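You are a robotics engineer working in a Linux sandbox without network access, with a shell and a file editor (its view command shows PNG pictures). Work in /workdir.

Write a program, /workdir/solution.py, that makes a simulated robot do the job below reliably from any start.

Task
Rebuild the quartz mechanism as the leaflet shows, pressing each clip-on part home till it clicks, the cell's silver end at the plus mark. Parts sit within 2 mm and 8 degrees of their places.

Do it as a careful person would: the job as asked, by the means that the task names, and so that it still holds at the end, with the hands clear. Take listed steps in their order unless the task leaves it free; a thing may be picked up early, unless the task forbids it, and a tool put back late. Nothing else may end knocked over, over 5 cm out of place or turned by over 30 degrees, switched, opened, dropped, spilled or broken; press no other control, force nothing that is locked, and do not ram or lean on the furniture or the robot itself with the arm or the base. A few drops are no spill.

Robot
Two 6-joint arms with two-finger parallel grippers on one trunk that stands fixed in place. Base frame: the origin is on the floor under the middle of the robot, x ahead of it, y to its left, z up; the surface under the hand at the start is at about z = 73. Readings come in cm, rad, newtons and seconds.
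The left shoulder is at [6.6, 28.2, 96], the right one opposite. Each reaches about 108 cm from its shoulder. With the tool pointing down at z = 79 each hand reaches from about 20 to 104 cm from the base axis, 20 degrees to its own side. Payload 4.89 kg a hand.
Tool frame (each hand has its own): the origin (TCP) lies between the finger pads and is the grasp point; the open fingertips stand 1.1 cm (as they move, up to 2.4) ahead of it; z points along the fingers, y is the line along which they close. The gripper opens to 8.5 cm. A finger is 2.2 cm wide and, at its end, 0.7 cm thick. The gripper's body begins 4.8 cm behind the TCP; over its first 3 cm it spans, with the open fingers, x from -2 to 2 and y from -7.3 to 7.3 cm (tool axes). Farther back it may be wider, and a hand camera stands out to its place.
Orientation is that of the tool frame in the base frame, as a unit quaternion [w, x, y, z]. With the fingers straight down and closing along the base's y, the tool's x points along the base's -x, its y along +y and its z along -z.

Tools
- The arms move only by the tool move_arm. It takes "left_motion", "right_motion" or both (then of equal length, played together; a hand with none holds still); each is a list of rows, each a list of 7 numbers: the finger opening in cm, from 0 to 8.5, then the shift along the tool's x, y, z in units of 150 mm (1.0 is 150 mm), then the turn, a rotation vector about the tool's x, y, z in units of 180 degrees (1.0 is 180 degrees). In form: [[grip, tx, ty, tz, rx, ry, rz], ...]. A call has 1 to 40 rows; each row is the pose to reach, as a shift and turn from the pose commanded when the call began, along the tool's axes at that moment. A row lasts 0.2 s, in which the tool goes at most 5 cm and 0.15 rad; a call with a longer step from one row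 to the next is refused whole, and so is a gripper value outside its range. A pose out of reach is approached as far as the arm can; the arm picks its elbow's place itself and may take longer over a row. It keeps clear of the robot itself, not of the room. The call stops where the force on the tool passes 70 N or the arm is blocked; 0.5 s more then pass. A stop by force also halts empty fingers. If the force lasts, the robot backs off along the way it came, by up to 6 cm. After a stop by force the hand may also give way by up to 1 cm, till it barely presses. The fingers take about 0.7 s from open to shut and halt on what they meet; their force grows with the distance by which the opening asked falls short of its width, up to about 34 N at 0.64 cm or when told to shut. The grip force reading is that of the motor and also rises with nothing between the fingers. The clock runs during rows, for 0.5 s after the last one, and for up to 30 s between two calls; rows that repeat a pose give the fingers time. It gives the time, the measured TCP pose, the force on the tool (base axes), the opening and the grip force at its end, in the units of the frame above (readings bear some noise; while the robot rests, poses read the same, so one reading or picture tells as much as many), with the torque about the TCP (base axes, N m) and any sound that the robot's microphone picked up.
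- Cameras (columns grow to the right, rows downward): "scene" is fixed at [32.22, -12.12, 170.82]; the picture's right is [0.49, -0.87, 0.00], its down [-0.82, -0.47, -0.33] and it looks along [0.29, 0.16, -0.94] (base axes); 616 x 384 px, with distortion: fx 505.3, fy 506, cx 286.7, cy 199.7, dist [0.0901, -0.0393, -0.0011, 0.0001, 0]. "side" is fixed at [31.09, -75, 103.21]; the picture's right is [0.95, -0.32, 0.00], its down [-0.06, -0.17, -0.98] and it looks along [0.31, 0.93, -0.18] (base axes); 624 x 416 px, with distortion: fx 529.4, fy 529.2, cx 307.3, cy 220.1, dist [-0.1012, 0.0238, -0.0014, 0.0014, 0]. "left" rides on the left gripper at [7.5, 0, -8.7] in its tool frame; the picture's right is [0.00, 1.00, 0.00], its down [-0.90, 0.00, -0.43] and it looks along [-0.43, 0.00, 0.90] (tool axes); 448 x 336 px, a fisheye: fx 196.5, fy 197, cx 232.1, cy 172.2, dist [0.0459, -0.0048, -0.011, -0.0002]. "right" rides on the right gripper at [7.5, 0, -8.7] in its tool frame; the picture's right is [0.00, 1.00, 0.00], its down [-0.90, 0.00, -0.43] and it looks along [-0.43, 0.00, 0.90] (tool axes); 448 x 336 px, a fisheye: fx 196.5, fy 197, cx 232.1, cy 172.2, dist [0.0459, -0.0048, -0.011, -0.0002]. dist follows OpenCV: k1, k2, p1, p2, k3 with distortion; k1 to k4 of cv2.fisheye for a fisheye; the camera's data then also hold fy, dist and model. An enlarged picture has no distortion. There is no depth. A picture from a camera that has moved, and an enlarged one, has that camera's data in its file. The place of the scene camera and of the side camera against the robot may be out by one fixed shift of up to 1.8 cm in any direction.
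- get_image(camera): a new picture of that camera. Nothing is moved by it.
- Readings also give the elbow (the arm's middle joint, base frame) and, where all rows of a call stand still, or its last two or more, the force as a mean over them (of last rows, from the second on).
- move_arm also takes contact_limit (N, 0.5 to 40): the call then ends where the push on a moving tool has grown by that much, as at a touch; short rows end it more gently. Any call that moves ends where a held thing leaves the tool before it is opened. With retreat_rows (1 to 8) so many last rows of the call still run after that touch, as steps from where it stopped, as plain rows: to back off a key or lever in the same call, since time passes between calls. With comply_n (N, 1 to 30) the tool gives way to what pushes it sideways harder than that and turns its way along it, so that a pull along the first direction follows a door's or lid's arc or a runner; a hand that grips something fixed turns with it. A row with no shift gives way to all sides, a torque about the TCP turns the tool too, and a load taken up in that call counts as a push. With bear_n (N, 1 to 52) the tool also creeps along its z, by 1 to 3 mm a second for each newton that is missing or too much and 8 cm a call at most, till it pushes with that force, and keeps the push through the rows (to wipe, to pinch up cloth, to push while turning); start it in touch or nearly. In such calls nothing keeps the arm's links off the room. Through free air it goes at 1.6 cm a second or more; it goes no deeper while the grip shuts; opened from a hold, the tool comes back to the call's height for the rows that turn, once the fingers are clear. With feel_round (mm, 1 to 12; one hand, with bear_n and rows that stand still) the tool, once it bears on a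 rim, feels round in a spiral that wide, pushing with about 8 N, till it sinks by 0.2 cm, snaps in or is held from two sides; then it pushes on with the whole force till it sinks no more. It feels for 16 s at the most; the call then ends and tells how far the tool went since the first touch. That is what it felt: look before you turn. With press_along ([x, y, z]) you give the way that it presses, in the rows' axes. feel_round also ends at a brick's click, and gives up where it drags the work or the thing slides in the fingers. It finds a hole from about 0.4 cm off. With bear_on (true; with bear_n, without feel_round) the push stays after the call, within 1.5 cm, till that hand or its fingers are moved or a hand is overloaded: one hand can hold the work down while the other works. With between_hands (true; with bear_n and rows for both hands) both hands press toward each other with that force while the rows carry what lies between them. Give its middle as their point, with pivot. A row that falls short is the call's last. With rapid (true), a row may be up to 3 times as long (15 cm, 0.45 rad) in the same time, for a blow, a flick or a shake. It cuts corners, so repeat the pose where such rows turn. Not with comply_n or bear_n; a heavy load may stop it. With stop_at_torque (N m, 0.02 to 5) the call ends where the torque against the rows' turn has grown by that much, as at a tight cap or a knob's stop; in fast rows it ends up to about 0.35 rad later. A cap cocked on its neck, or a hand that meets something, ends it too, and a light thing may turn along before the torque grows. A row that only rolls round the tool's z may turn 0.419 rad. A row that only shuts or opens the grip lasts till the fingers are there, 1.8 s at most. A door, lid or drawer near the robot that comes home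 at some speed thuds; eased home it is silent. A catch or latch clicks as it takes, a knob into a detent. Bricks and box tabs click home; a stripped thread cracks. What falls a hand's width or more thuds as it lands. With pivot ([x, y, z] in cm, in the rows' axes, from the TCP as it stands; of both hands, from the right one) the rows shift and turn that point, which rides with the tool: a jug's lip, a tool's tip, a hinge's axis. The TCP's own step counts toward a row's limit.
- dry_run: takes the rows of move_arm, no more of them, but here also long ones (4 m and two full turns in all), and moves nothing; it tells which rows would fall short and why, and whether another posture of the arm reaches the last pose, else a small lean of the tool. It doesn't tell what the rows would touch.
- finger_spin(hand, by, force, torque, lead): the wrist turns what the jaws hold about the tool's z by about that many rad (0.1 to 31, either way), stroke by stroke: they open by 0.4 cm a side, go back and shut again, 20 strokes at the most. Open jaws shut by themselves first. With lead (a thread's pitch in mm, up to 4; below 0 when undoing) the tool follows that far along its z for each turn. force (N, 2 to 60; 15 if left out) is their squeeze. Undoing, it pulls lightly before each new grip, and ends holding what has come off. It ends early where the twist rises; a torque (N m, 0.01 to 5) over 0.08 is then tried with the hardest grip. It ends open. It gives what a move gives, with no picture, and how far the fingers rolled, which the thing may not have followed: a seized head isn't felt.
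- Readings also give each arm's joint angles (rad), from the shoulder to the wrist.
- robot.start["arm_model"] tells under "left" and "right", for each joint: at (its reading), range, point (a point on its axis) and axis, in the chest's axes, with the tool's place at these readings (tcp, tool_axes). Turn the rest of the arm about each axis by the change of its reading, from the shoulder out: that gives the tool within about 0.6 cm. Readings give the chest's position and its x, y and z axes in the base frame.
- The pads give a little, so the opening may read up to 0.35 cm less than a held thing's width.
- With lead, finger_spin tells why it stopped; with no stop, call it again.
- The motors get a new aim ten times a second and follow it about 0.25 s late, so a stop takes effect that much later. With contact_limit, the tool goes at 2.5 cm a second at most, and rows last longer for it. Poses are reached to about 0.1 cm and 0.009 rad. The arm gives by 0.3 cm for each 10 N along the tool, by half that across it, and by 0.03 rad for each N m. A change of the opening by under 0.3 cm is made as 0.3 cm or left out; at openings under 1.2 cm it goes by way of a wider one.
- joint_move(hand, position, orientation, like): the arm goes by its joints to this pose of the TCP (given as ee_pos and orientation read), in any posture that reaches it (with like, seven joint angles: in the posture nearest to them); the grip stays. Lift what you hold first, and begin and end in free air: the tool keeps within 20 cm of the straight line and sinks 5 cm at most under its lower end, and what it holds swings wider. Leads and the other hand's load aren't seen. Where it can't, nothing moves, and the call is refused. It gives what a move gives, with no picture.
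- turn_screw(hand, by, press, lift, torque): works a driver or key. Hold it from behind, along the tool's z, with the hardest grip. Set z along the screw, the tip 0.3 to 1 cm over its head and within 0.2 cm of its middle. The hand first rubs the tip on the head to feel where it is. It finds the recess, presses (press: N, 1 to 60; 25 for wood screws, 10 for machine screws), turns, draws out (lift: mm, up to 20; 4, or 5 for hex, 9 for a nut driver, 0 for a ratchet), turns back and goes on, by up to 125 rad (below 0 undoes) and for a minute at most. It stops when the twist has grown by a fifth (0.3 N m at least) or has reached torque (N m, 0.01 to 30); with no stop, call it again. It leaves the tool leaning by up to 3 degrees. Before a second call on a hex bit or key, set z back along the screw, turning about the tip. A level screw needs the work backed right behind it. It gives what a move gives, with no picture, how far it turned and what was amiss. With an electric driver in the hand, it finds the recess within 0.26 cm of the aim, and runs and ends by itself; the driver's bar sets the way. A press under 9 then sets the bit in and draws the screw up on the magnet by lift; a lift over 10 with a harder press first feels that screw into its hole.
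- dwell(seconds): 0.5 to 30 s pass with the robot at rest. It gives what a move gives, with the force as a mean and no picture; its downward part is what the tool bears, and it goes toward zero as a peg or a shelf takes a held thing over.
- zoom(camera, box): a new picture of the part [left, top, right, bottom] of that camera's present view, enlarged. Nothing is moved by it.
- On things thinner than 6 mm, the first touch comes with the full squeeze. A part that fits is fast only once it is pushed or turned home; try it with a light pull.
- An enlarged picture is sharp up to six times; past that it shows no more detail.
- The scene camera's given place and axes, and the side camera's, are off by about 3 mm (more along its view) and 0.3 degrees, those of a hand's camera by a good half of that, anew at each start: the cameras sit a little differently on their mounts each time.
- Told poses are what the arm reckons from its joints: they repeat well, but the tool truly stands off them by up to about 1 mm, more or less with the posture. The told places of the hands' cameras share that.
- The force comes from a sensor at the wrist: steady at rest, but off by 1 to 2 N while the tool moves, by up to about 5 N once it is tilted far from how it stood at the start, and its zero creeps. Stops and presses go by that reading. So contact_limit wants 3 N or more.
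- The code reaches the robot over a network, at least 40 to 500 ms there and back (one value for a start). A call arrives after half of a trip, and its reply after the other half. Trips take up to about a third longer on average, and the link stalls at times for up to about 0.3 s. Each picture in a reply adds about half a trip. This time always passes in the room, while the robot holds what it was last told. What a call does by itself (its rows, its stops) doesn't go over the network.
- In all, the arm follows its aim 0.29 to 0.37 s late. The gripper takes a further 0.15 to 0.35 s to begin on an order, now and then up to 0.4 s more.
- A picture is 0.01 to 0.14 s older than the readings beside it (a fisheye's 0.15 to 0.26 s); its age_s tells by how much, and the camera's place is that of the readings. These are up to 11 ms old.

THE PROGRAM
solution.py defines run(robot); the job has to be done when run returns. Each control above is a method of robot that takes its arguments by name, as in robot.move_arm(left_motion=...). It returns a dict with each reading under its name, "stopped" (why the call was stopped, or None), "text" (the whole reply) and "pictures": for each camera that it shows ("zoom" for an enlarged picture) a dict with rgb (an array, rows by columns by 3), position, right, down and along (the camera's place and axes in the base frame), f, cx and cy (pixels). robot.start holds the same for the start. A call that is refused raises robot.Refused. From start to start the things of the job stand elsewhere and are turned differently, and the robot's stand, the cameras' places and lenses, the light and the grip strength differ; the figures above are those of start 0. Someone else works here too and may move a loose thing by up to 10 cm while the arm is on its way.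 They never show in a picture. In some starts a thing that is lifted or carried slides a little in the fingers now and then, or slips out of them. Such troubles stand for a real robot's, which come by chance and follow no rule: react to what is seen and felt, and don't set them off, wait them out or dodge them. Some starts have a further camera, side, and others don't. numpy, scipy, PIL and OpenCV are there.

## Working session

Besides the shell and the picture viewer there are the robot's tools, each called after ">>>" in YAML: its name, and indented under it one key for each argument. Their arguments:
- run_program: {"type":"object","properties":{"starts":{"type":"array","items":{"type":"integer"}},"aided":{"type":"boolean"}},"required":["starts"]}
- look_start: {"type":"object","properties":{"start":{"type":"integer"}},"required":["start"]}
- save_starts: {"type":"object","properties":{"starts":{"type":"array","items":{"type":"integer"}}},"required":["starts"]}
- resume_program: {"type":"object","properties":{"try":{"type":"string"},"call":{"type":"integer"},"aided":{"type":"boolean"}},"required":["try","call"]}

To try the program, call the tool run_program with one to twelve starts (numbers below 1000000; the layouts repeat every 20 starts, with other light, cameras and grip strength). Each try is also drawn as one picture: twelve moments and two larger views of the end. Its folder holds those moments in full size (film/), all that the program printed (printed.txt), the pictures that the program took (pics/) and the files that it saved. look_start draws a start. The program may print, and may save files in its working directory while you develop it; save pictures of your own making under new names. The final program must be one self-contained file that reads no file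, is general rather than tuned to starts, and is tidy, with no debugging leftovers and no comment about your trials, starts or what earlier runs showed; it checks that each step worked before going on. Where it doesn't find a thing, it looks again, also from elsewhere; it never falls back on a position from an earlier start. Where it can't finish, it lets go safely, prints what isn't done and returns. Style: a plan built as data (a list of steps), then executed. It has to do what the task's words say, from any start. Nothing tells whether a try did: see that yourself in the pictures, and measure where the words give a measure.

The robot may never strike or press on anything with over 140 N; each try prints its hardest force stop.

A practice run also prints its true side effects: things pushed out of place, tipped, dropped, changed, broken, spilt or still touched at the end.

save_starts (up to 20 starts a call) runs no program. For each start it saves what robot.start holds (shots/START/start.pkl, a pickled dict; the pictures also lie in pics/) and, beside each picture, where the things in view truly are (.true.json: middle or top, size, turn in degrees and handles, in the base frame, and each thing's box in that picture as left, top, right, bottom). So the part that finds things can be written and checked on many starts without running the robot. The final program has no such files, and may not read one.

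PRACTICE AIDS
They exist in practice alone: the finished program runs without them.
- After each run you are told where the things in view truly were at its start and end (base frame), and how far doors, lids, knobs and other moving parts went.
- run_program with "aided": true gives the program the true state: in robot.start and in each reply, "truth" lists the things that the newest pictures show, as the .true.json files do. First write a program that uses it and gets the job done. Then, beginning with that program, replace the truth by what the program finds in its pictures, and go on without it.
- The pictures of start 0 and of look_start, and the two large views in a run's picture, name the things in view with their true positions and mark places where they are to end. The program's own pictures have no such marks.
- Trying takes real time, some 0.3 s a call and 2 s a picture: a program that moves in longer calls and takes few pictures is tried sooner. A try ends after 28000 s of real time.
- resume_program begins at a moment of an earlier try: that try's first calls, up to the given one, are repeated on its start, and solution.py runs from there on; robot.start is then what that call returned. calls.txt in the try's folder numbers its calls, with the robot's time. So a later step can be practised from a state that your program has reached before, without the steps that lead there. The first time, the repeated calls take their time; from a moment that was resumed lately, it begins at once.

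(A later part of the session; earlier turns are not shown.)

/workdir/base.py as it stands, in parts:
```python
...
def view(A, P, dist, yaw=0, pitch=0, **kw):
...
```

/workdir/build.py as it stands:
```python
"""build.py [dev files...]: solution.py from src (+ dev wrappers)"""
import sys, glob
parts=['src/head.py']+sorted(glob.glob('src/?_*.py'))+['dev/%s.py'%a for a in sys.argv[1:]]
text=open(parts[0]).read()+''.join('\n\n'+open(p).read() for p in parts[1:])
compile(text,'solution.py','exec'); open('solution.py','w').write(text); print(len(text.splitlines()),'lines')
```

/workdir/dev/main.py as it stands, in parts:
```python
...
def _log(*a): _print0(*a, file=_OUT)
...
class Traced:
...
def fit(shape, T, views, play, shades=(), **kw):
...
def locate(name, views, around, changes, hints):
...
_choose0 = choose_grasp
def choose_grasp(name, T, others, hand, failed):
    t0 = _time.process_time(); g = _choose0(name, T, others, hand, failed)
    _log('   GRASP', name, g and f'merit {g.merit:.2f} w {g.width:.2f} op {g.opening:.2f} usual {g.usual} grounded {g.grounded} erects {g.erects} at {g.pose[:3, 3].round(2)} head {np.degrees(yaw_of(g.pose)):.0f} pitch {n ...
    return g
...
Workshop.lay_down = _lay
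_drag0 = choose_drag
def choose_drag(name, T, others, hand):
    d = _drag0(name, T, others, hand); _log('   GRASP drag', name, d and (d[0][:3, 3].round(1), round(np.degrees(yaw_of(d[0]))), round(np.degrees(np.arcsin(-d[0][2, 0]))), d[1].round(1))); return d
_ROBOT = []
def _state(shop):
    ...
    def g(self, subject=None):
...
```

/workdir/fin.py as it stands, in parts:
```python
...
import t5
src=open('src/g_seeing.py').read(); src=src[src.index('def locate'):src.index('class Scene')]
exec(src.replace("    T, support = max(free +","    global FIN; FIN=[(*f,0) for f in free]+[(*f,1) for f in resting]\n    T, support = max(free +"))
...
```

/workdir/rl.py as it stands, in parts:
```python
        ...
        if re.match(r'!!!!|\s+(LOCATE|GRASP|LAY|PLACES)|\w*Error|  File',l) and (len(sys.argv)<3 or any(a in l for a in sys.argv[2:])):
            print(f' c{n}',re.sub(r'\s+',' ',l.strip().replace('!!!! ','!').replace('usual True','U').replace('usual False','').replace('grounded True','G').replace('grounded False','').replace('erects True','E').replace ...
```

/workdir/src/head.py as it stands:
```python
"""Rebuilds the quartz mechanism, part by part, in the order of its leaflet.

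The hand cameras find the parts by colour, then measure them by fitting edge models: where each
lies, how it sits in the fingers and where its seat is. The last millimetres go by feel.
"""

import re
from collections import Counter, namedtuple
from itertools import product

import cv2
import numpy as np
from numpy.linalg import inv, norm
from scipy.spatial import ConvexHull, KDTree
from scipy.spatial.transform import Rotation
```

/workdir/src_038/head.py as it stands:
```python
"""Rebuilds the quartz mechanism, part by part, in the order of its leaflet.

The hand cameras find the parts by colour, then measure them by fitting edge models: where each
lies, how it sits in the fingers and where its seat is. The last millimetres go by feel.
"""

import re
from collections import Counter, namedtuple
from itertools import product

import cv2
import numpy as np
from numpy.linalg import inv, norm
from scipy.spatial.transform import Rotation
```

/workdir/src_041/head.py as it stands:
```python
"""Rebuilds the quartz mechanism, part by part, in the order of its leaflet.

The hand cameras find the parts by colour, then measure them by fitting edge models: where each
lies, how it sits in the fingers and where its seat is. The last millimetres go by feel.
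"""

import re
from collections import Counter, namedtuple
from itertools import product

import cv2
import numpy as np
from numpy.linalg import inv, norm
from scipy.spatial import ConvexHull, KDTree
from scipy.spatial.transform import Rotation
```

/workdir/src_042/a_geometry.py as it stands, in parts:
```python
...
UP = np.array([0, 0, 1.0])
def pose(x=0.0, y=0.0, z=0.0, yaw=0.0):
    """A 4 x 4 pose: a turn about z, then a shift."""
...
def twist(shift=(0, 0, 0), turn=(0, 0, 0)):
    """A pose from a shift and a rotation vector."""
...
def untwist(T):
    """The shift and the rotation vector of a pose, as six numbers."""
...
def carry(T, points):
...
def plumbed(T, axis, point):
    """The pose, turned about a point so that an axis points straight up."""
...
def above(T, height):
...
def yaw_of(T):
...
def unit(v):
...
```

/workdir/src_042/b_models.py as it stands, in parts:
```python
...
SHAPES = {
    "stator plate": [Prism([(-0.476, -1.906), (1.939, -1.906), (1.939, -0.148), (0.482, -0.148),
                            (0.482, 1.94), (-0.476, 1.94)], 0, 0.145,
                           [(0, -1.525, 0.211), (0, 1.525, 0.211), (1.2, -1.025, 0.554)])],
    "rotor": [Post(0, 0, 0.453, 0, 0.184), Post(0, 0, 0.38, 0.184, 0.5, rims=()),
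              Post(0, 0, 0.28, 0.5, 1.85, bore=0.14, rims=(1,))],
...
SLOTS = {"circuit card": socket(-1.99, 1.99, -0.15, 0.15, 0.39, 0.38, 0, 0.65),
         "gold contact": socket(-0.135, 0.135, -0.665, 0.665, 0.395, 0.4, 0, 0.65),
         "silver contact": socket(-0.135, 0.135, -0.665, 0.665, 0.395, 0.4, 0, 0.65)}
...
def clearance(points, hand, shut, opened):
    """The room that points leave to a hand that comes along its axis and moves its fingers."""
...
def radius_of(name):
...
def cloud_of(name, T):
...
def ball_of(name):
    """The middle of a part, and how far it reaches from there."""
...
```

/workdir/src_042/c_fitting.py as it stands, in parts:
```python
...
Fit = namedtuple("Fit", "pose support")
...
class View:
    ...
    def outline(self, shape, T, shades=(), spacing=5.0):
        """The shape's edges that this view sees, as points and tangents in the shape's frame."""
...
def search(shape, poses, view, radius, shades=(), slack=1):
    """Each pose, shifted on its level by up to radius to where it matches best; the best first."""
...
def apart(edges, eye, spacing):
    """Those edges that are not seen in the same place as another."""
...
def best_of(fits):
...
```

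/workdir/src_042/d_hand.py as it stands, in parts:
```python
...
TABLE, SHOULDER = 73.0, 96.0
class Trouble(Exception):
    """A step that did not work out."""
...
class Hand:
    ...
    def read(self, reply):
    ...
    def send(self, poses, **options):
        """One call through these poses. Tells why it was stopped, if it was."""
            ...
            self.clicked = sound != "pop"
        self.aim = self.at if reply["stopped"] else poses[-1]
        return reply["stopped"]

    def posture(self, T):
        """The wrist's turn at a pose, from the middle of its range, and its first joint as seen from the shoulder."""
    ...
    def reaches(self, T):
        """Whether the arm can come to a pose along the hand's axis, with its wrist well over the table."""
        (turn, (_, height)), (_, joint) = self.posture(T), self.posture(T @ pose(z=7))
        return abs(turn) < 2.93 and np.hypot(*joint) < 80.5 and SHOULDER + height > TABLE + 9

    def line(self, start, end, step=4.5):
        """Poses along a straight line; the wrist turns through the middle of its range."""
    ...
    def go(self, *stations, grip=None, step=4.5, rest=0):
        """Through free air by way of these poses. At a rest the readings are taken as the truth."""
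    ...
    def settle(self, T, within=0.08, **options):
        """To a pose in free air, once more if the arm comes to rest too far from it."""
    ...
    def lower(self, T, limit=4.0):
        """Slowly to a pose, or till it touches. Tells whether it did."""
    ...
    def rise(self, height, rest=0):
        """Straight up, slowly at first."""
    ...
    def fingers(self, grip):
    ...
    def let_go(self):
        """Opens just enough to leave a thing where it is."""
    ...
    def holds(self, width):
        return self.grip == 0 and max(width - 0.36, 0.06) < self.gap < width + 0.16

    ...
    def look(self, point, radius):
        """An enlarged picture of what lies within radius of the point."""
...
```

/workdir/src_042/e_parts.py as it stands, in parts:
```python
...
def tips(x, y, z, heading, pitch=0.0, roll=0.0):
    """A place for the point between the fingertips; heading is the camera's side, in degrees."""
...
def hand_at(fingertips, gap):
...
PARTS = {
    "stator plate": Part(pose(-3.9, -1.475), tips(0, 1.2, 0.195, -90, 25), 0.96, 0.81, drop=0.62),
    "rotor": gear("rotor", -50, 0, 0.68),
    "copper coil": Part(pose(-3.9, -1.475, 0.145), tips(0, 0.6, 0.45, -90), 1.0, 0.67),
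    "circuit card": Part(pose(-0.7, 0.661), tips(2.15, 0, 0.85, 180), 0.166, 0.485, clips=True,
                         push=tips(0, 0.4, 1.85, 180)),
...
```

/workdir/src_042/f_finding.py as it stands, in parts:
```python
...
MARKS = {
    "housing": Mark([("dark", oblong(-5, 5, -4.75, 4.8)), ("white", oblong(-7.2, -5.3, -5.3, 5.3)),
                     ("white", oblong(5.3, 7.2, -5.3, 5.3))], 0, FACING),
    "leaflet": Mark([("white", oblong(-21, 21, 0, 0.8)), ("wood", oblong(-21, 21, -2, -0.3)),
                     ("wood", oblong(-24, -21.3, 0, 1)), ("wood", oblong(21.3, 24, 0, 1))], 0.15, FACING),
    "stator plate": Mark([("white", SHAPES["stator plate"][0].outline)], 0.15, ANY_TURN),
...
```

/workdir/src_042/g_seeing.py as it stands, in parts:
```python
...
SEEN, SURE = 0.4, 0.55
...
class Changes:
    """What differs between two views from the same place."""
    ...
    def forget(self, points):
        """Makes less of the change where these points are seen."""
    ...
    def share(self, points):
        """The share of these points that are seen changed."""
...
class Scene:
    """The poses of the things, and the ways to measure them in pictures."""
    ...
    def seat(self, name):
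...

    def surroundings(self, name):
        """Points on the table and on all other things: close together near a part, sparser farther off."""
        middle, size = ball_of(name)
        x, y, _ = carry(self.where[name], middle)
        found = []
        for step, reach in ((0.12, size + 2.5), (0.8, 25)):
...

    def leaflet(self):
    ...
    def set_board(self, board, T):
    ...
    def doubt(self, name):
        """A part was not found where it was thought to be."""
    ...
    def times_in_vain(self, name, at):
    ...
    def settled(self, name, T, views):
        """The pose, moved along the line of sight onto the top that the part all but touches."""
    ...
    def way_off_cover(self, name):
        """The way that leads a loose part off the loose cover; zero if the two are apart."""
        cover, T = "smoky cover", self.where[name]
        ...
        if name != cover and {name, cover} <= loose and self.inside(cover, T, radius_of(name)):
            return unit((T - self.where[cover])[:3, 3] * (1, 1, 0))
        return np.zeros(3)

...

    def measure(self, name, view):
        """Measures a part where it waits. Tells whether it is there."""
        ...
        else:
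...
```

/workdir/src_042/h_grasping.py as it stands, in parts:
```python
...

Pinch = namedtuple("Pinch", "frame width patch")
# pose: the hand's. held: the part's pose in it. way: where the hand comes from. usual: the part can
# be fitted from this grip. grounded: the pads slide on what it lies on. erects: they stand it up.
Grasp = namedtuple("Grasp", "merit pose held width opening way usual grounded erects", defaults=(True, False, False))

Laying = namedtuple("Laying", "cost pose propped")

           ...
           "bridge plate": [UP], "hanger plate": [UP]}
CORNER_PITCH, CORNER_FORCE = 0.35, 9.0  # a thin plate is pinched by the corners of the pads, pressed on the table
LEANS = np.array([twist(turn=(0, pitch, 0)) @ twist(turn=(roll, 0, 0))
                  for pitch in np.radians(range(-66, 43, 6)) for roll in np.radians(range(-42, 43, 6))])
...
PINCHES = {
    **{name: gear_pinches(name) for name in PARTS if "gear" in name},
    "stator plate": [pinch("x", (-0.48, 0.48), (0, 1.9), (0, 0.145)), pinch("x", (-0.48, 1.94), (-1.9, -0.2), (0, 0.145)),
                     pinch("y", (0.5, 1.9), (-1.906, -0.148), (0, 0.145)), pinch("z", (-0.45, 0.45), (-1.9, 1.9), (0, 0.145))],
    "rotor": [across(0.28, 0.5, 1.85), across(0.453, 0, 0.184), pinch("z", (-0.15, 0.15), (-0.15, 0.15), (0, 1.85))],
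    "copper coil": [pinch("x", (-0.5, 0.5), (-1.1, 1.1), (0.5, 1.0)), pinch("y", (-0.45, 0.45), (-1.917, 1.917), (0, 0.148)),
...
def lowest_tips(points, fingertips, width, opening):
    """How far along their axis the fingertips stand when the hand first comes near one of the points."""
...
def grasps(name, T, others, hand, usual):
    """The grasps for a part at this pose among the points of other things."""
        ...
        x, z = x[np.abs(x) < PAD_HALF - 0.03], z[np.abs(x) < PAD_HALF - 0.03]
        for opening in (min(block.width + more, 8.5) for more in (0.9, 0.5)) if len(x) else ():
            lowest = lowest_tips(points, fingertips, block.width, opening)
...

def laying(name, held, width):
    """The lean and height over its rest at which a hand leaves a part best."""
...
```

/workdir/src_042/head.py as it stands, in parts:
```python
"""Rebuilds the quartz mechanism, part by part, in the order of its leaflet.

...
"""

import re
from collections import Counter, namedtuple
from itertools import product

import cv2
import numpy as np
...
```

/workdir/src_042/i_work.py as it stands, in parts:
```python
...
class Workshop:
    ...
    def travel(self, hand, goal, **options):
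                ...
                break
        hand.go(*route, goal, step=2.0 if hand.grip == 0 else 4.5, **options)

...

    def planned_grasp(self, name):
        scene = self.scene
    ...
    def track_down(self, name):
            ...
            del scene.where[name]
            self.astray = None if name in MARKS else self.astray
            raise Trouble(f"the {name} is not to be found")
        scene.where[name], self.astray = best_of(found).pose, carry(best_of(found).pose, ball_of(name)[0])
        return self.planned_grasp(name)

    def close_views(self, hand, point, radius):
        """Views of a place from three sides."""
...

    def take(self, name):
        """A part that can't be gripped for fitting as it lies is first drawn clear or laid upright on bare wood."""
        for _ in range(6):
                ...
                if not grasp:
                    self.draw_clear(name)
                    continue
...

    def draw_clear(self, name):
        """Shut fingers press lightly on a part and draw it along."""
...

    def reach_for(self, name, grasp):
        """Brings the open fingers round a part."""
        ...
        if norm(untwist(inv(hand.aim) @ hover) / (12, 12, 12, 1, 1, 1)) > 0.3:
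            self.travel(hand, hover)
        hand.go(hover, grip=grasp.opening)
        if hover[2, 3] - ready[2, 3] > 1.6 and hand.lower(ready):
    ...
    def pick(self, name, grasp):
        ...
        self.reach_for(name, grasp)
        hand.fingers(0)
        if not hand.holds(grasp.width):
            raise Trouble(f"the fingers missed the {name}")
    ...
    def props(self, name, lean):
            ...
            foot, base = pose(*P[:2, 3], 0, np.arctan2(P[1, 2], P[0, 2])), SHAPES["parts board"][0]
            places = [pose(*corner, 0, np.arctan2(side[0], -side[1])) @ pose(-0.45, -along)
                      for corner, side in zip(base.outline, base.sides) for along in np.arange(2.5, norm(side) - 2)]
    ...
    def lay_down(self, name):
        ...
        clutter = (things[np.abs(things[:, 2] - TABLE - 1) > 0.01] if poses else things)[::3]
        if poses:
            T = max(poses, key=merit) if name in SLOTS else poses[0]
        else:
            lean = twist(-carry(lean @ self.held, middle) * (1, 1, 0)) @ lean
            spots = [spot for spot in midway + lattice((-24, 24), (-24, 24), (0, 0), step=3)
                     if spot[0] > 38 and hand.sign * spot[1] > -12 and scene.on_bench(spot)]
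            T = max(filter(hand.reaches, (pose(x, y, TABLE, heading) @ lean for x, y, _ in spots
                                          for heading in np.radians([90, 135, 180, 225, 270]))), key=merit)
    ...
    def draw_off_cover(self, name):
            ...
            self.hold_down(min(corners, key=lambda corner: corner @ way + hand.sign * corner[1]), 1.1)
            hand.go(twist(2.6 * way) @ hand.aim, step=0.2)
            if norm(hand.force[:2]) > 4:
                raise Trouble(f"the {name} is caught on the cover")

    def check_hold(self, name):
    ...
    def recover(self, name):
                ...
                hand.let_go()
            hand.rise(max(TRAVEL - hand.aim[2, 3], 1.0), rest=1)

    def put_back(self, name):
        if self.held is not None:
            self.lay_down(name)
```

```bash
cd /workdir; python3 - <<'E'
import re
def sub(path, old, new, n=1):
    s=open(path).read(); assert s.count(old)>=1, (path, old[:60]); assert n==0 or s.count(old)==n, (path, old[:60], s.count(old)); open(path,'w').write(s.replace(old,new))
# A: reach
sub('src/d_hand.py','''        (turn, (_, height)), (_, joint) = self.posture(T), self.posture(T @ pose(z=7))
        return abs(turn) < 2.93 and np.hypot(*joint) < 80.5 and SHOULDER + height > TABLE + 9
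''','''        (turn, (near, height)), (_, joint) = self.posture(T), self.posture(T @ pose(z=7))
        return (abs(turn) < 2.93 and SHOULDER + height > TABLE + 9
                and min(np.hypot(near, height), np.hypot(*joint)) > 21 and np.hypot(*joint) < 80.5)
''')
sub('src/d_hand.py','''        self.aim = self.at if reply["stopped"] else poses[-1]
''','''        self.aim = self.at if reply["stopped"] else poses[-1]
        if self.grip and "left the tool" in (reply["stopped"] or ""):
            self.grip = min(self.grip + 0.4, 8.5)
''')
sub('src/d_hand.py','''        return self.grip == 0 and max(''','''        return self.grip <= width and max(''')
sub('src/i_work.py','''            hand.rise(max(TRAVEL - hand.aim[2, 3], 1.0), rest=1)
''','''            try:
                hand.rise(max(TRAVEL - hand.aim[2, 3], 1.0), rest=1)
            except Trouble:
                out = hand.at[:2, 3] - hand.pivot
                hand.go(twist((*(10 * unit(out) * np.sign(60 - norm(out))), 4)) @ hand.aim, step=2.0, rest=1)
''')
sub('src/i_work.py','step=2.0 if hand.grip == 0 else 4.5','step=4.5 if self.held is None else 2.0')
# B
sub('src/g_seeing.py','''            return unit((T - self.where[cover])[:3, 3] * (1, 1, 0))
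''','''            place = carry(inv(self.where[cover]), T[:3, 3])[:2]
            across = np.argmax(np.abs(place) - SHAPES[cover][0].outline.max(axis=0))
            return np.sign(place[across]) * self.where[cover][:3, across]
''')
sub('src/g_seeing.py','''"""The way that leads a loose part off the loose cover; zero if the two are apart."""''','''"""The way that leads a loose part straight off the loose cover's nearest wall; zero if the two are apart."""''')
E
cat > dev/e7.py <<'E'
RESUME = '/workdir/runs/043_start75/ck120.pkl'
def _draw(self, name):
    hand, way = self.hand, self.scene.way_off_cover(name)
    corners = carry(self.scene.where["smoky cover"], list(product((-3.8, 3.8), (-1.6, 1.6), [2.1])))
    self.hold_down(min(corners, key=lambda corner: corner @ way + hand.sign * corner[1]), 1.1)
    start = hand.aim; _log('WAY', way.round(2), 'head', np.degrees(yaw_of(start)).round())
    for k in range(1, 14):
        hand.send([twist(0.25 * k * way) @ start @ pose(yaw=SWING * (-1) ** k)] * 2)
        _log('PULL', k, ((hand.at - start)[:3, 3] @ way).round(2), hand.force.round(1), hand.robot.last[hand.side + '_moment'])
    hand.look(hand.at[:3, 3] - (0, 0, 3), 7)
    raise StopIteration
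Workshop.draw_off_cover = _draw
SWING = 0
E
python3 build.py main e7; ls -d runs/043_start75; grep -n "take white" runs/043_start75/log.txt | head -2; sed -n 118,123p runs/043_start75/calls.txt
```

```text
2231 lines
runs/043_start75
248:== take white gear c120 t210 rss 316 real 281
269:== take white gear c137 t246 rss 316 real 322
118 207.7 s move_arm
119 210.4 s move_arm
120 210.6 s zoom
121 214.9 s move_arm
122 215.1 s zoom
123 218.4 s move_arm
```

>>> resume_program:
  try: "043_start75"
  call: 120

```text
start 75: the program crashed; ended at 251 s after 26 calls; force stops 0; side effects: q first is still touched; q cover is still touched; picture: runs/046_start75/film.png
truly, at the start (base frame, cm): stator plate middle [60.1, -20.8, 75.0], turned -88.0 degrees; copper coil middle [53.3, -10.9, 75.5], turned -88.0 degrees; rotor middle [41.8, -1.7, 73.9], turned 161.0 degrees; white gear middle [36.3, 4.7, 75.7], turned -86.0 degrees; yellow gear middle [37.2, 28.8, 73.7], turned 81.0 degrees; blue gear middle [58.5, 28.0, 75.5], turned -116.0 degrees; red gear middle [53.7, 18.1, 75.4], turned -116.0 degrees; green gear middle [51.1, 25.5, 75.4], turned -116.0 degrees; circuit card middle [53.3, -16.1, 74.9], turned -88.0 degrees; bridge plate middle [59.4, -13.1, 75.0], turned -88.0 degrees; gold contact middle [53.7, -21.7, 74.9], turned -88.0 degrees; silver contact middle [53.8, -26.0, 74.9], turned -88.0 degrees; smoky cover middle [39.6, 9.1, 74.1], turned 97.0 degrees; setting wheel middle [51.3, -31.9, 73.6], turned 78.0 degrees; hanger plate middle [59.9, -25.9, 75.0], turned -88.0 degrees; red cell middle [49.0, -23.8, 74.7], turned 59.0 degrees
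truly, at the end (base frame, cm): stator plate middle [52.5, 5.9, 74.6], turned -90.0 degrees; copper coil middle [52.5, 6.7, 75.2], turned -90.0 degrees; rotor middle [51.5, 5.4, 75.4], turned 162.0 degrees; white gear middle [33.1, 4.3, 75.7], turned -87.0 degrees; yellow gear middle [37.2, 28.8, 73.7], turned 81.0 degrees; blue gear middle [58.5, 28.0, 75.5], turned -116.0 degrees; red gear middle [53.7, 18.1, 75.4], turned -116.0 degrees; green gear middle [51.1, 25.5, 75.4], turned -116.0 degrees; circuit card middle [54.5, 3.4, 75.5], turned -90.0 degrees; bridge plate middle [59.4, -13.1, 75.0], turned -88.0 degrees; gold contact middle [53.7, -21.7, 74.9], turned -88.0 degrees; silver contact middle [53.8, -26.0, 74.9], turned -88.0 degrees; smoky cover middle [38.7, 9.3, 74.1], turned 92.0 degrees; setting wheel middle [51.3, -31.9, 73.6], turned 78.0 degrees; hanger plate middle [59.9, -25.9, 75.0], turned -88.0 degrees; red cell middle [48.9, -23.7, 74.7], turned 59.0 degrees
sim time 251.0 cpu 1
Traceback (most recent call last):
  File "solution.py", line 2213, in run
    try: _run0(robot)
         ~~~~~^^^^^^^
  File "solution.py", line 2072, in run
    if attempt(action, subject):
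       ~~~~~~~^^^^^^^^^^^^^^^^^
  File "solution.py", line 2063, in attempt
    getattr(shop, action)(subject)
    ~~~~~~~~~~~~~~~~~~~~~^^^^^^^^^
  File "solution.py", line 2194, in g
    return f(self, subject)
  File "solution.py", line 1751, in take
    self.pick(name, grasp)
    ~~~~~~~~~^^^^^^^^^^^^^
  File "solution.py", line 1808, in pick
    self.draw_off_cover(name)
    ~~~~~~~~~~~~~~~~~~~^^^^^^
  File "solution.py", line 2229, in _draw
    raise StopIteration
StopIteration
```

```bash
cd /workdir; grep -E "PULL|WAY" runs/046_start75/log.txt; sed -i 's/^SWING = 0/SWING = 0.07/' dev/e7.py; python3 build.py main e7
```

```text
WAY [-0.99 -0.1   0.  ] head -88.0
PULL 1 0.15 [ 4.9  3.5 -0.4] [-0.08, -0.06, -0.05]
PULL 2 0.35 [6.  7.  0.6] [-0.1, -0.09, -0.03]
PULL 3 0.53 [6.9 7.7 0.2] [0.01, -0.06, -0.01]
PULL 4 0.73 [ 8.5  9.9 -0. ] [0.05, 0.0, -0.01]
PULL 5 0.95 [ 9.2 11.7  0.8] [0.06, -0.13, 0.04]
PULL 6 1.15 [10.  11.9 -0. ] [0.09, -0.04, 0.02]
PULL 7 1.36 [10.6 12.1 -0.1] [0.2, -0.16, 0.01]
PULL 8 1.6 [12.2 15.  -0.2] [0.26, -0.17, 0.04]
PULL 9 1.79 [13.3 16.5 -0.4] [0.27, -0.22, 0.05]
PULL 10 2.52 [0.1 0.4 0.1] [-0.06, 0.08, 0.0]
PULL 11 2.78 [ 0.1 -0.  -0.3] [0.0, 0.1, 0.02]
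PULL 12 2.99 [ 0.1 -0.  -0.6] [-0.01, 0.09, 0.01]
PULL 13 3.29 [ 0.4  0.5 -0.4] [-0.06, 0.15, 0.01]
2231 lines
```

>>> resume_program:
  try: "043_start75"
  call: 120

```text
start 75: the program crashed; ended at 251 s after 26 calls; force stops 0; side effects: q first is still touched; q cover is still touched; picture: runs/047_start75/film.png
truly, at the start (base frame, cm): stator plate middle [60.1, -20.8, 75.0], turned -88.0 degrees; copper coil middle [53.3, -10.9, 75.5], turned -88.0 degrees; rotor middle [41.8, -1.7, 73.9], turned 161.0 degrees; white gear middle [36.3, 4.7, 75.7], turned -86.0 degrees; yellow gear middle [37.2, 28.8, 73.7], turned 81.0 degrees; blue gear middle [58.5, 28.0, 75.5], turned -116.0 degrees; red gear middle [53.7, 18.1, 75.4], turned -116.0 degrees; green gear middle [51.1, 25.5, 75.4], turned -116.0 degrees; circuit card middle [53.3, -16.1, 74.9], turned -88.0 degrees; bridge plate middle [59.4, -13.1, 75.0], turned -88.0 degrees; gold contact middle [53.7, -21.7, 74.9], turned -88.0 degrees; silver contact middle [53.8, -26.0, 74.9], turned -88.0 degrees; smoky cover middle [39.6, 9.1, 74.1], turned 97.0 degrees; setting wheel middle [51.3, -31.9, 73.6], turned 78.0 degrees; hanger plate middle [59.9, -25.9, 75.0], turned -88.0 degrees; red cell middle [49.0, -23.8, 74.7], turned 59.0 degrees
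truly, at the end (base frame, cm): stator plate middle [52.5, 5.9, 74.6], turned -90.0 degrees; copper coil middle [52.5, 6.7, 75.2], turned -90.0 degrees; rotor middle [51.5, 5.4, 75.4], turned 162.0 degrees; white gear middle [33.0, 4.6, 75.7], turned -97.0 degrees; yellow gear middle [37.2, 28.8, 73.7], turned 81.0 degrees; blue gear middle [58.5, 28.0, 75.5], turned -116.0 degrees; red gear middle [53.7, 18.1, 75.4], turned -116.0 degrees; green gear middle [51.1, 25.5, 75.4], turned -116.0 degrees; circuit card middle [54.5, 3.4, 75.5], turned -90.0 degrees; bridge plate middle [59.4, -13.1, 75.0], turned -88.0 degrees; gold contact middle [53.7, -21.7, 74.9], turned -88.0 degrees; silver contact middle [53.8, -26.0, 74.9], turned -88.0 degrees; smoky cover middle [38.5, 9.4, 74.1], turned 90.0 degrees; setting wheel middle [51.3, -31.9, 73.6], turned 78.0 degrees; hanger plate middle [59.9, -25.9, 75.0], turned -88.0 degrees; red cell middle [48.9, -23.7, 74.7], turned 59.0 degrees
sim time 250.9 cpu 1
Traceback (most recent call last):
  File "solution.py", line 2213, in run
    try: _run0(robot)
         ~~~~~^^^^^^^
  File "solution.py", line 2072, in run
    if attempt(action, subject):
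       ~~~~~~~^^^^^^^^^^^^^^^^^
  File "solution.py", line 2063, in attempt
    getattr(shop, action)(subject)
    ~~~~~~~~~~~~~~~~~~~~~^^^^^^^^^
  File "solution.py", line 2194, in g
    return f(self, subject)
  File "solution.py", line 1751, in take
    self.pick(name, grasp)
    ~~~~~~~~~^^^^^^^^^^^^^
  File "solution.py", line 1808, in pick
    self.draw_off_cover(name)
    ~~~~~~~~~~~~~~~~~~~^^^^^^
  File "solution.py", line 2229, in _draw
    raise StopIteration
StopIteration
```

```bash
cd /workdir; grep -E "PULL|WAY" runs/047_start75/log.txt
```

```text
WAY [-0.99 -0.1   0.  ] head -88.0
PULL 1 0.24 [ 4.8  3.1 -0.6] [0.07, 0.0, 0.0]
PULL 2 0.38 [ 5.6  3.8 -0.3] [0.09, 0.0, -0.04]
PULL 3 0.58 [ 6.4  7.2 -0.5] [0.1, -0.01, 0.02]
PULL 4 0.76 [ 7.9  9.2 -0.4] [-0.03, -0.02, -0.01]
PULL 5 0.99 [6.6 8.4 0.8] [0.2, -0.18, 0.02]
PULL 6 1.24 [ 8.4  9.7 -0.6] [0.08, -0.14, 0.03]
PULL 7 1.5 [10.  11.   0.2] [0.34, -0.13, 0.01]
PULL 8 1.7 [11.4 13.   0.3] [0.14, -0.09, -0.01]
PULL 9 1.91 [10.8 12.9  0. ] [0.24, -0.17, 0.02]
PULL 10 2.11 [12.1 12.9  0.3] [0.24, -0.17, -0.02]
PULL 11 2.83 [ 0.6  0.5 -0.5] [-0.1, 0.14, 0.02]
PULL 12 3.12 [ 0.7 -0.3 -0.6] [0.03, 0.16, 0.01]
PULL 13 3.32 [ 0.7 -0.4 -0.2] [0.05, 0.15, 0.01]
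```

```bash
cd /workdir; sed -i 's/^SWING = 0.07/SWING = 0/; s/hand.send(\[twist(0.25 \* k \* way)/hand.send([twist(0.3 * k * (way + 0.3 * np.array([-0.1, 1, 0])))/' dev/e7.py; python3 build.py main e7
```

```text
2231 lines
```

>>> resume_program:
  try: "043_start75"
  call: 120

```text
start 75: the program crashed; ended at 251 s after 26 calls; force stops 0; side effects: q first is still touched; q cover is still touched; picture: runs/048_start75/film.png
truly, at the start (base frame, cm): stator plate middle [60.1, -20.8, 75.0], turned -88.0 degrees; copper coil middle [53.3, -10.9, 75.5], turned -88.0 degrees; rotor middle [41.8, -1.7, 73.9], turned 161.0 degrees; white gear middle [36.3, 4.7, 75.7], turned -86.0 degrees; yellow gear middle [37.2, 28.8, 73.7], turned 81.0 degrees; blue gear middle [58.5, 28.0, 75.5], turned -116.0 degrees; red gear middle [53.7, 18.1, 75.4], turned -116.0 degrees; green gear middle [51.1, 25.5, 75.4], turned -116.0 degrees; circuit card middle [53.3, -16.1, 74.9], turned -88.0 degrees; bridge plate middle [59.4, -13.1, 75.0], turned -88.0 degrees; gold contact middle [53.7, -21.7, 74.9], turned -88.0 degrees; silver contact middle [53.8, -26.0, 74.9], turned -88.0 degrees; smoky cover middle [39.6, 9.1, 74.1], turned 97.0 degrees; setting wheel middle [51.3, -31.9, 73.6], turned 78.0 degrees; hanger plate middle [59.9, -25.9, 75.0], turned -88.0 degrees; red cell middle [49.0, -23.8, 74.7], turned 59.0 degrees
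truly, at the end (base frame, cm): stator plate middle [52.5, 5.9, 74.6], turned -90.0 degrees; copper coil middle [52.5, 6.7, 75.2], turned -90.0 degrees; rotor middle [51.5, 5.4, 75.4], turned 162.0 degrees; white gear middle [32.2, 5.5, 75.8], turned -94.0 degrees; yellow gear middle [37.2, 28.8, 73.7], turned 81.0 degrees; blue gear middle [58.5, 28.0, 75.5], turned -116.0 degrees; red gear middle [53.7, 18.1, 75.4], turned -116.0 degrees; green gear middle [51.1, 25.5, 75.4], turned -116.0 degrees; circuit card middle [54.5, 3.4, 75.5], turned -90.0 degrees; bridge plate middle [59.4, -13.1, 75.0], turned -88.0 degrees; gold contact middle [53.7, -21.7, 74.9], turned -88.0 degrees; silver contact middle [53.8, -26.0, 74.9], turned -88.0 degrees; smoky cover middle [38.1, 9.6, 74.1], turned 86.0 degrees; setting wheel middle [51.3, -31.9, 73.6], turned 78.0 degrees; hanger plate middle [59.9, -25.9, 75.0], turned -88.0 degrees; red cell middle [48.9, -23.7, 74.7], turned 59.0 degrees
sim time 251.0 cpu 1
Traceback (most recent call last):
  File "solution.py", line 2213, in run
    try: _run0(robot)
         ~~~~~^^^^^^^
  File "solution.py", line 2072, in run
    if attempt(action, subject):
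       ~~~~~~~^^^^^^^^^^^^^^^^^
  File "solution.py", line 2063, in attempt
    getattr(shop, action)(subject)
    ~~~~~~~~~~~~~~~~~~~~~^^^^^^^^^
  File "solution.py", line 2194, in g
    return f(self, subject)
  File "solution.py", line 1751, in take
    self.pick(name, grasp)
    ~~~~~~~~~^^^^^^^^^^^^^
  File "solution.py", line 1808, in pick
    self.draw_off_cover(name)
    ~~~~~~~~~~~~~~~~~~~^^^^^^
  File "solution.py", line 2229, in _draw
    raise StopIteration
StopIteration
```

```bash
cd /workdir; grep -E "PULL|WAY" runs/048_start75/log.txt
```

```text
WAY [-0.99 -0.1   0.  ] head -88.0
PULL 1 0.25 [ 2.7  0.6 -0.3] [-0.13, -0.04, -0.04]
PULL 2 0.47 [5.  3.1 0.4] [-0.13, 0.0, -0.05]
PULL 3 0.73 [ 5.9  5.2 -0.3] [0.0, -0.08, -0.05]
PULL 4 1.02 [ 7.8  6.  -0.6] [-0.07, 0.05, -0.04]
PULL 5 1.27 [8.3 7.9 0.9] [0.07, -0.03, -0.02]
PULL 6 1.58 [ 8.1  7.5 -0.9] [0.07, -0.13, 0.01]
PULL 7 1.87 [ 9.3  9.5 -0.3] [0.1, -0.16, 0.02]
PULL 8 2.1 [10. 10.  0.] [0.07, -0.13, 0.02]
PULL 9 2.33 [11.6 11.4 -0.7] [0.16, -0.12, 0.04]
PULL 10 2.63 [12.6 12.1  0. ] [0.18, -0.12, 0.04]
PULL 11 3.46 [ 0.5  0.2 -0.5] [-0.06, 0.17, 0.02]
PULL 12 3.7 [ 0.   0.  -0.6] [-0.01, 0.11, 0.01]
PULL 13 4.04 [ 0.1  0.  -0.2] [-0.01, 0.1, 0.01]
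```

```bash
cd /workdir; cat > ed.py <<'E'
def sub(path, old, new, n=1):
    path='/workdir/'+path; s=open(path).read(); assert s.count(old)>=1, (path, old[:60]); assert n==0 or s.count(old)==n, (path, old[:60], s.count(old)); open(path,'w').write(s.replace(old,new))
def between(path, a, b, new):
    path='/workdir/'+path; s=open(path).read(); i=s.index(a); j=s.index(b,i) if b else len(s); open(path,'w').write(s[:i]+new+s[j:])
E
python3 - <<'E'
from ed import *
W='src/i_work.py'; G='src/h_grasping.py'
sub(W,'''            hand.go(twist(2.6 * way) @ hand.aim, step=0.2)
            if norm(hand.force[:2]) > 4:
                raise Trouble(f"the {name} is caught on the cover")
''','''            start = hand.at
            hand.send(hand.line(hand.aim, twist(3.8 * way) @ hand.aim, 0.12))
            if norm(hand.force[:2]) > 4:
                self.scene.where["smoky cover"] = hand.at @ inv(start) @ self.scene.where["smoky cover"]
                raise Trouble(f"the {name} is caught on the cover")
''')
# ---- grasps
between(G,'Pinch = namedtuple','Laying = ','''Pinch = namedtuple("Pinch", "frame width patch")
# pose: the hand's. held: the part's pose in it. way: where the hand comes from. usual: the part can
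# be fitted from this grip. grounded: the pads slide on what it lies on. light: they close to its width
# and no farther, since a thin plate jumps out of their corners under a hard squeeze.
Grasp = namedtuple("Grasp", "merit pose held width opening way usual grounded light", defaults=(True, False, False))
''')
sub(G,'''CORNER_PITCH, CORNER_FORCE = 0.35, 9.0  # a thin plate is pinched by the corners of the pads, pressed on the table
''','''THIN = [*SLOTS, "hanger plate"]
CORNER_PITCH, CORNER_FORCE = 0.35, 8.0  # a flat plate is pinched by the corners of the pads, pressed on the table
''')
between(G,'        for opening in (min(block.width + more, 8.5) for more in (0.9, 0.5))','def laying','''        for more in (0.9, 0.5) if len(x) else ():
            opening, steep = min(block.width + more, 8.5), abs(fingertips[2, 0])
            lowest = lowest_tips(points, fingertips, block.width, opening)
            wanted = [0] if usual else z.max() - np.array([0.45, 0.8, 1.3])
            for level in set(np.maximum(wanted, lowest + 0.08)):
                grounded = level < lowest + 0.1 and z.max() - level < 0.3
                level, light = lowest if grounded else level, grounded and name in THIN
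                bite, gripped = z.max() - level, np.column_stack([x, z])[z > level]
                if light and (more > 0.5 or steep < 0.5):
                    continue
                if bite > (0.04 if steep > CORNER_PITCH else 0.42 if name in SLOTS else 0.22):
                    merit = (2 * min(bite, 0.6) + 0.5 * min(norm(np.ptp(gripped, axis=0)), 1) + 0.6 * more
                             + (min(steep, 0.64) if light else fingertips[2, 2]) + 0.5 * min(level - lowest, 0.3)
                             - light * (block is PINCHES[name][-1]))
                    grip_at = hand_at(grip @ pose(z=level), block.width)
                    yield Grasp(merit, T @ spin @ grip_at, inv(grip_at), block.width, opening, fingertips[:3, 2],
                                usual, grounded, light)


def erecting_grasps(name, T, others, hand):
    """A slot plate that leans steeply stands up on its foot between the pads."""
    part, standing = PARTS[name], plumbed(T, T[:3, 2], T[:3, 3])
    fingertips = standing @ pose(z=-part.grip[2, 3]) @ part.grip
    top = carry(inv(fingertips) @ T, (0, 0, 1.82))
    if name in SLOTS and T[2, 2] > 0.7 and abs(top[0] - carry(inv(fingertips), T[:3, 3])[0]) < 0.25:
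        for opening in 2 * abs(top[1]) + np.array([1.0, 0.6]):
            level = max(lowest_tips(others, fingertips, part.width, opening) + 0.1,
                        min(part.grip[2, 3] - 0.03, top[2] - 0.3))
            P = hand_at(fingertips @ pose(z=level), part.width)
            if top[2] - level > 0.25 and hand.reaches(P):
                yield Grasp(3 + opening - level, P, inv(P) @ standing, part.width, opening, UP)


''')
between(G,'def choose_grasp',None,'''def choose_grasp(name, T, others, leaflet, hand, failed):
    """A grasp from which a part can be fitted, or else the one from which it can best be laid upright."""
    def merit(grasp):
        again = sum(np.exp(-norm(untwist(inv(old.pose) @ grasp.pose)) ** 2) for old in failed)
        return grasp.merit - 0.6 * again - (0 if grasp.usual else 2 * laying(name, grasp.held, grasp.width).cost)

    for found in (chain(grasps(name, T, others, hand, True), erecting_grasps(name, T, others, hand)),
                  grasps(name, T, others, hand, False)):
        for grasp in sorted(found, key=merit, reverse=True):
            if clearance(leaflet, grasp.pose, 0, grasp.opening) > 0.5:
                return grasp
    return None


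def pushes(name, T, others, hand):
    """Ways for shut fingers to push a part by its edge, as (their pose, shift); those into the open come first."""
    own, found = cloud_of(name, T), []
    middle, low = own.mean(axis=0), own[:, 2].min()
    others = others[others[:, 2] > low + 0.12]
    walls = KDTree(np.vstack([others[:, :2], (0, 0)]))
    for angle in np.radians(range(0, 360, 15)):
        frame = pose(*middle[:2], low, angle)
        x, y, _ = carry(inv(frame), own).T
        ends = [(0.72, tips(0, 0, 0, heading)) for heading in (90, -90)]
        ends += [(1.1, tips(0, 0, 0.2, heading, pitch)) for heading, pitch in ((0, 10), (180, -10))]
        starts = [frame @ pose(x[np.abs(y - aside) < 1.82 - half].min() - half - 0.2, aside) @ hand_at(end, 0)
                  for half, end in ends for aside in (0, -0.5, 0.5)]
        for far in (0.9, 1.8, 3.0, 4.5):
            shifts = np.outer(np.linspace(0, far, 2 + int(far / 0.5)), frame[:3, 0])
            gaps = [walls.query((own + shift)[::3, :2])[0] for shift in shifts]
            if min(gap.min() for gap in gaps[1:]) < min(gaps[0].min(), 0.15) - 0.03:
                break
            for P in filter(hand.reaches, starts):
                if min(clearance(others, twist(shift) @ P, 0, 0) for shift in shifts) > 0.08:
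                    merit = min(gaps[-1].min(), 1.5) + np.minimum(gaps[-1], 2.5).mean() - 0.1 * far
                    found.append((merit, P, shifts[-1] + 0.2 * frame[:3, 0]))
                    break
    return [push[1:] for push in sorted(found, key=lambda push: -push[0])]
''')
sub('src/head.py','import product','import chain, product')
between(W,'    def planned_grasp','    def close_views','''    def planned_grasp(self, name, shift=(0, 0, 0)):
        scene = self.scene
        return choose_grasp(name, twist(shift) @ scene.where[name], scene.surroundings(name, shift), scene.leaflet(),
                            self.hand, self.failed)

    def sight(self, name):
        """Notes how the bench looks, goes over a part and measures it; surveys the bench again if it is gone."""
        scene = self.scene
        for _ in range(3):
            if name in scene.where:
                hand, midway = self.choose_hand(name), (scene.middle(name) + scene.middle("housing")) / 2
                self.before, self.source = (hand, midway, self.overlook(hand, midway)), scene.where[name]
                for higher in (0, 1.5):
                    hover = above(pose(z=2.5) @ self.usual_grasp(name)[0].pose, TABLE + 7.6)
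                    self.travel(hand, pose(z=higher) @ hover, grip=8.5 if PARTS[name].width > 2 else 3.0, rest=3)
                    if scene.measure(name, hand.look(scene.middle(name), radius_of(name) + 1.5 + higher)):
                        self.source, (grasp, room) = scene.where[name], self.usual_grasp(name)
                        return (room < 0.05 or len(self.failed) > 1) and self.planned_grasp(name) or grasp
                if scene.times_in_vain(name, self.source[:2, 3]):
                    found = self.study(name, scene.middle(name), Changes(*self.before[2:] * 2), [self.source])
                    if found.support > SURE:
                        return self.adopt(name, found.pose)
                scene.doubt(name)
            self.survey(name)
        raise Trouble(f"the {name} is not to be found")

    def track_down(self, name):
        """Finds a part that has gone astray, by what has changed on the bench, and measures how it lies."""
        scene, (hand, midway, before), (middle, size) = self.scene, self.before, ball_of(name)
        changes, found = Changes(before, self.overlook(self.switch_to(hand), midway)), []
        changes.forget(cloud_of(name, self.source))
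        places, hints = [*changes.places(size, self.astray), self.astray], [self.source, scene.seat(name)]
        if self.laid is not None or norm((self.astray - carry(self.source, middle))[:2]) < 1:
            places, hints, self.laid = [self.astray, *places[:-1]], hints if self.laid is None else [self.laid], None
        for place in places:
            scene.where[name] = twist(place)
            self.choose_hand(name)
            T, support = self.study(name, place, changes, hints)
            if support > SEEN and name in scene.board_of and scene.same_place(name, T, self.source):
                scene.where[name], self.astray = self.source, None
                return self.sight(name)
            found.append(Fit(T, support * (0.6 + 0.4 * changes.share(cloud_of(name, T)))))
            if found[-1].support > SEEN + 0.05:
                break
        if best_of(found).support < SEEN - 0.05:
            del scene.where[name]
            self.astray = None if name in MARKS else self.astray
            raise Trouble(f"the {name} is not to be found")
        return self.adopt(name, best_of(found).pose)

    def adopt(self, name, T):
        """Takes note of a part that lies out of its place, and plans a grasp for it."""
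        self.scene.where[name], self.astray = T, carry(T, ball_of(name)[0])
        self.scene.board_of.pop(name, None)
        return self.planned_grasp(name)

''')
between(W,'    def close_views','    def take','''    def study(self, name, place, changes, hints):
        """Looks at a place from three sides, for a part that may lie any way up."""
        hand, views = self.hand, []
        for heading in np.radians([130, 180, 230, 270, 90]):
            T = pose(*place[:2], TABLE + 9.8, heading)
            if len(views) < 3 and hand.reaches(T) and clearance(self.scene.leaflet(), T, 0, 8.5) > 0.5:
                self.travel(hand, T, grip=8.5, rest=3)
                views.append(hand.look(place, ball_of(name)[1] + 2))
        if len(views) < 2:
            return Fit(twist(place), 0.0)
        T, support = locate(name, views, place, changes, hints)
        return Fit(self.scene.settled(name, T, views), support)

''')
sub(W,'is first drawn clear or laid','is first pushed clear or laid')
sub(W,'self.draw_clear(name)','self.push_clear(name)')
between(W,'    def draw_clear','    def reach_for','''    def push_clear(self, name):
        """Shut fingers push a part by its edge to where it can be gripped, or at least toward the open."""
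        hand, scene = self.hand, self.scene
        ways = pushes(name, scene.where[name], scene.surroundings(name), hand)
        if not ways:
            raise Trouble(f"there is no room to take the {name}")
        start, shift = next((way for way in ways[:20] if self.planned_grasp(name, way[1])), ways[0])
        self.travel(hand, above(start, TABLE + 8), grip=0)
        hand.lower(pose(z=1) @ start)
        hand.settle(pose(z=1) @ start, 0.1)
        hand.lower(pose(z=-0.3) @ start, 3.0)
        if hand.at[2, 3] > start[2, 3] + 0.3:
            raise Trouble(f"the fingers met something beside the {name}")
        before = hand.at
        hand.send(hand.line(hand.aim, twist(shift) @ hand.aim, 0.15), contact_limit=10.0)
        self.laid = hand.at @ inv(before) @ scene.where[name]
        self.astray = carry(self.laid, ball_of(name)[0])
        hand.rise(3.0)

''')
sub(W,'            self.travel(hand, hover)\n','            self.travel(hand, hover, grip=grasp.opening)\n')
between(W,'        hand.fingers(0)\n        if not hand.holds(grasp.width)','        self.draw_off_cover','''        hand.fingers(grasp.width if grasp.light else 0)
        if not hand.holds(grasp.width):
            raise Trouble(f"the fingers missed the {name}")
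        held = twist(carry(inv(hand.at), grasp.pose[:3, 3]) * (1, 0, 1)) @ grasp.held
        higher = pose(z=hand_at(held @ part.grip, part.width)[2, 3])
        if grasp.usual and "contact" in name and higher[2, 3] > 0.14:
            hand.let_go()
            hand.settle(higher @ hand.at, step=0.3)
            hand.fingers(0)
            held = inv(higher) @ held
''')
sub(W,'@ pose(-0.45, -along)','@ pose(-0.3, -along, 0.12)')
sub(W,'''        if poses:
            T = max(poses, key=merit) if name in SLOTS else poses[0]
        else:
''','''        if poses:
            T = max(poses, key=merit) if name in SLOTS else poses[0]
            foot = (T @ self.held)[:3, 3]
            self.travel(hand, pose(*foot[:2], TRAVEL + 1, np.pi), rest=3)
            T = scene.measure_board("parts board", hand.look(foot, 8)) @ T
        else:
''')
sub(W,'''        self.astray = None

    # ---- after trouble''','''        self.astray, self.failed = None, []

    # ---- after trouble''')
S='src/g_seeing.py'
sub(S,'def surroundings(self, name):','def surroundings(self, name, shift=(0, 0, 0)):')
sub(S,'x, y, _ = carry(self.where[name], middle)\n','x, y, _ = carry(self.where[name], middle) + shift\n')
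sub(S,'''    def measure(self, name, view):''','''    def same_place(self, name, T, other):
        """Whether a part lies as it did, but for a turn that leaves it much the same."""
        middle = ball_of(name)[0]
        return norm(carry(T, middle) - carry(other, middle)) < 0.4 and abs(T[:3, 2] @ other[:3, 2]) > 0.95

    def measure_board(self, board, view):
        """Measures a board anew. Gives how far it is from where it was thought to be."""
        shape, before = SHAPES[board], self.where[board]
        found = fit(shape, search(shape, [before], view, 0.6)[0].pose, [view], [0.3, 0.3, 0.03, 0, 0, 0.02])
        shift = pose(*found.pose[:2, 3], before[2, 3], yaw_of(found.pose)) @ inv(before)
        if found.support < SEEN:
            return np.eye(4)
        self.set_board(board, shift @ before)
        return shift

    def measure(self, name, view):''')
M='dev/main.py'
sub(M,'''def choose_grasp(name, T, others, hand, failed):
    t0 = _time.process_time(); g = _choose0(name, T, others, hand, failed)
''','''def choose_grasp(name, T, others, leaflet, hand, failed):
    t0 = _time.process_time(); g = _choose0(name, T, others, leaflet, hand, failed)
''')
sub(M,'erects {g.erects}','light {g.light}')
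between(M,'_drag0 = ','_ROBOT = []','''_pushes0 = pushes
def pushes(name, T, others, hand):
    t0 = _time.process_time(); w = _pushes0(name, T, others, hand); d = w and w[0]
    _log('   GRASP push', name, len(w), d and (d[0][:3, 3].round(1), round(np.degrees(yaw_of(d[0]))), round(np.degrees(np.arcsin(-d[0][2, 0]))), d[1].round(1)), f'{_time.process_time() - t0:.0f}s'); return w
_board0 = Scene.measure_board
def _board(self, board, view):
    out = _board0(self, board, view); p = view.eye * (1, 1, 0); r = _ROBOT[0]
    _log('   LAY board shift', (carry(out, p) - p).round(2), round(np.degrees(yaw_of(out)), 1), 'pic', view.n, [(t['centre'], t['tilt']) for t in r.truth or [] if t['centre'][2] > 78]); return out
Scene.measure_board = _board
''')
sub('rl.py',".replace('erects True','E').replace('erects False','')",".replace('light True','L').replace('light False','')")
E
python3 build.py main e5 f1; cat gp.py; cat rp.py | head -40
```

```text
2312 lines
"""gp.py RUN: grounded pinches and their outcome"""
import sys,glob,re
for d in sorted(glob.glob(f'runs/{sys.argv[1]}*')):
    L=[l for l in open(d+'/log.txt') if not l.startswith('   fit')]
    for i,l in enumerate(L):
        if 'GRASP' in l and 'grounded True' in l:
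            m=re.search(r'GRASP (\S+).* w (\S+) op (\S+).* at \[(.*?)\] head (\S+) pitch (\S+) roll (\S+)',l); z0=float(m[4].split()[2]); rows=[]
            for k in range(i+1,min(i+25,len(L))):
                c=re.match(r' c(\d+) t\d+ (\w) n\d+ g(\S+) .*-> \[(.*?)\] gap (\S+) F \[(.*?)\]',L[k])
                if not c: break
                rows.append((c[1],c[2],float(c[3]),float(c[4].split(',')[2])-z0,c[5],float(c[6].split(',')[2])))
                if rows[-1][2]==0: 
                    a,b=rows[-2:]; print(d[-2:],b[0],b[1],m[1][:6],'w',m[2],'op',m[3],'p',m[6],'r',m[7],f'before dz {a[3]:.2f} F {a[5]:.1f} after dz {b[3]:.2f} F {b[5]:.1f} gap',b[4],'MISS' if 'missed' in L[k+1] else ''); break
"""replay helper: state of a run at a take"""
import os,re,time
os.environ['OMP_NUM_THREADS']=os.environ['OPENBLAS_NUM_THREADS']='1'
from off import *
cv2.setNumThreads(1)
_V={}
def VV(run):
    if run not in _V: _V[run]=Lazy(run)
    return _V[run]
class Lazy:
    def __init__(s,run):
        d=f'/workdir/runs/{run}'; log=pickle.load(open(d+'/views.pkl','rb')); fs=sorted(glob.glob(d+'/pics/*_zoom.png'),key=lambda f:int(f.split('/')[-1].split('_')[0]))
        s.d={l['n']:(l,f) for l,f in zip(log,fs[:len(log)])}
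    def __getitem__(s,n):
        l,f=s.d[n]; v=View(dict(rgb=np.array(Image.open(f).convert('RGB')),f=l['f'],cx=l['c'][0],cy=l['c'][1]),l['camera'],[(finger_shape(l['gap']),l['at'])])
        v.n,v.at,v.gap,v.side,v.finger_row=l['n'],l['at'],l['gap'],l['side'],l.get('row',np.inf); return v
def state(run,n):
    """the state at the last take that began at or before call n"""
    k=max(k for k in (int(f.split('ck')[-1][:-4]) for f in glob.glob(f'runs/{run}/ck*.pkl')) if k<=n)
    st=pickle.load(open(f'runs/{run}/ck{k}.pkl','rb')); sc=Scene(); sc.__dict__.update(st['scene']); hands=[Hand.__new__(Hand) for _ in range(2)]
    for h,d in zip(hands,st['hands']): h.__dict__.update(d)
    v=None
    if st['before']: v=View.__new__(View); v.__dict__.update(st['before'][2],shades=[],maps={})
    return sc,hands,st['rest'],v
def describe(name,g):
    if not g: return 'NO GRASP'
    s=f"m{g.merit:.2f} w{g.width:.2f} op{g.opening:.1f} {'U'*g.usual}{'G'*int(g.grounded)}{'E'*g.erects} pitch {np.degrees(np.arcsin(-g.pose[2,0])):.0f} roll {np.degrees(np.arcsin(g.pose[2,1])):.0f}"
    if not g.usual:
        c,L,pr=laying(name,g.held,g.width); P=L@g.held
        s+=f" LAY {'P'*pr} c{c:.2f} pitch {np.degrees(np.arcsin(-L[2,0])):.0f} roll {np.degrees(np.arcsin(L[2,1])):.0f} tilt {np.degrees(np.arccos(P[2,2].clip(-1,1))):.0f} drop {cloud_of(name,P)[:,2].min():.2f}"
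    return s
def overlay(v,shape,T,r,size=230):
    c=carry(T,np.mean([s.edges(np.array([9,9,30.]),.2)[:,:3].mean(0) for s in shape],0)); p=v.project(c); h=r*v.f/norm(v.eye-c); k=2*h/size
    im=cv2.warpAffine(gam(v.rgb,.75),np.array([[k,0,p[0]-h],[0,k,p[1]-h]]),(size,size),flags=cv2.INTER_CUBIC|cv2.WARP_INVERSE_MAP)
    E=v.outline(shape,T,(),4*k)
    for u in ((v.trace(E,T)[0]-p+h)/k if len(E) else []): cv2.circle(im,tuple(np.round(u).astype(int)),0,(0,255,0),-1)
    return im[::-1,::-1]
```

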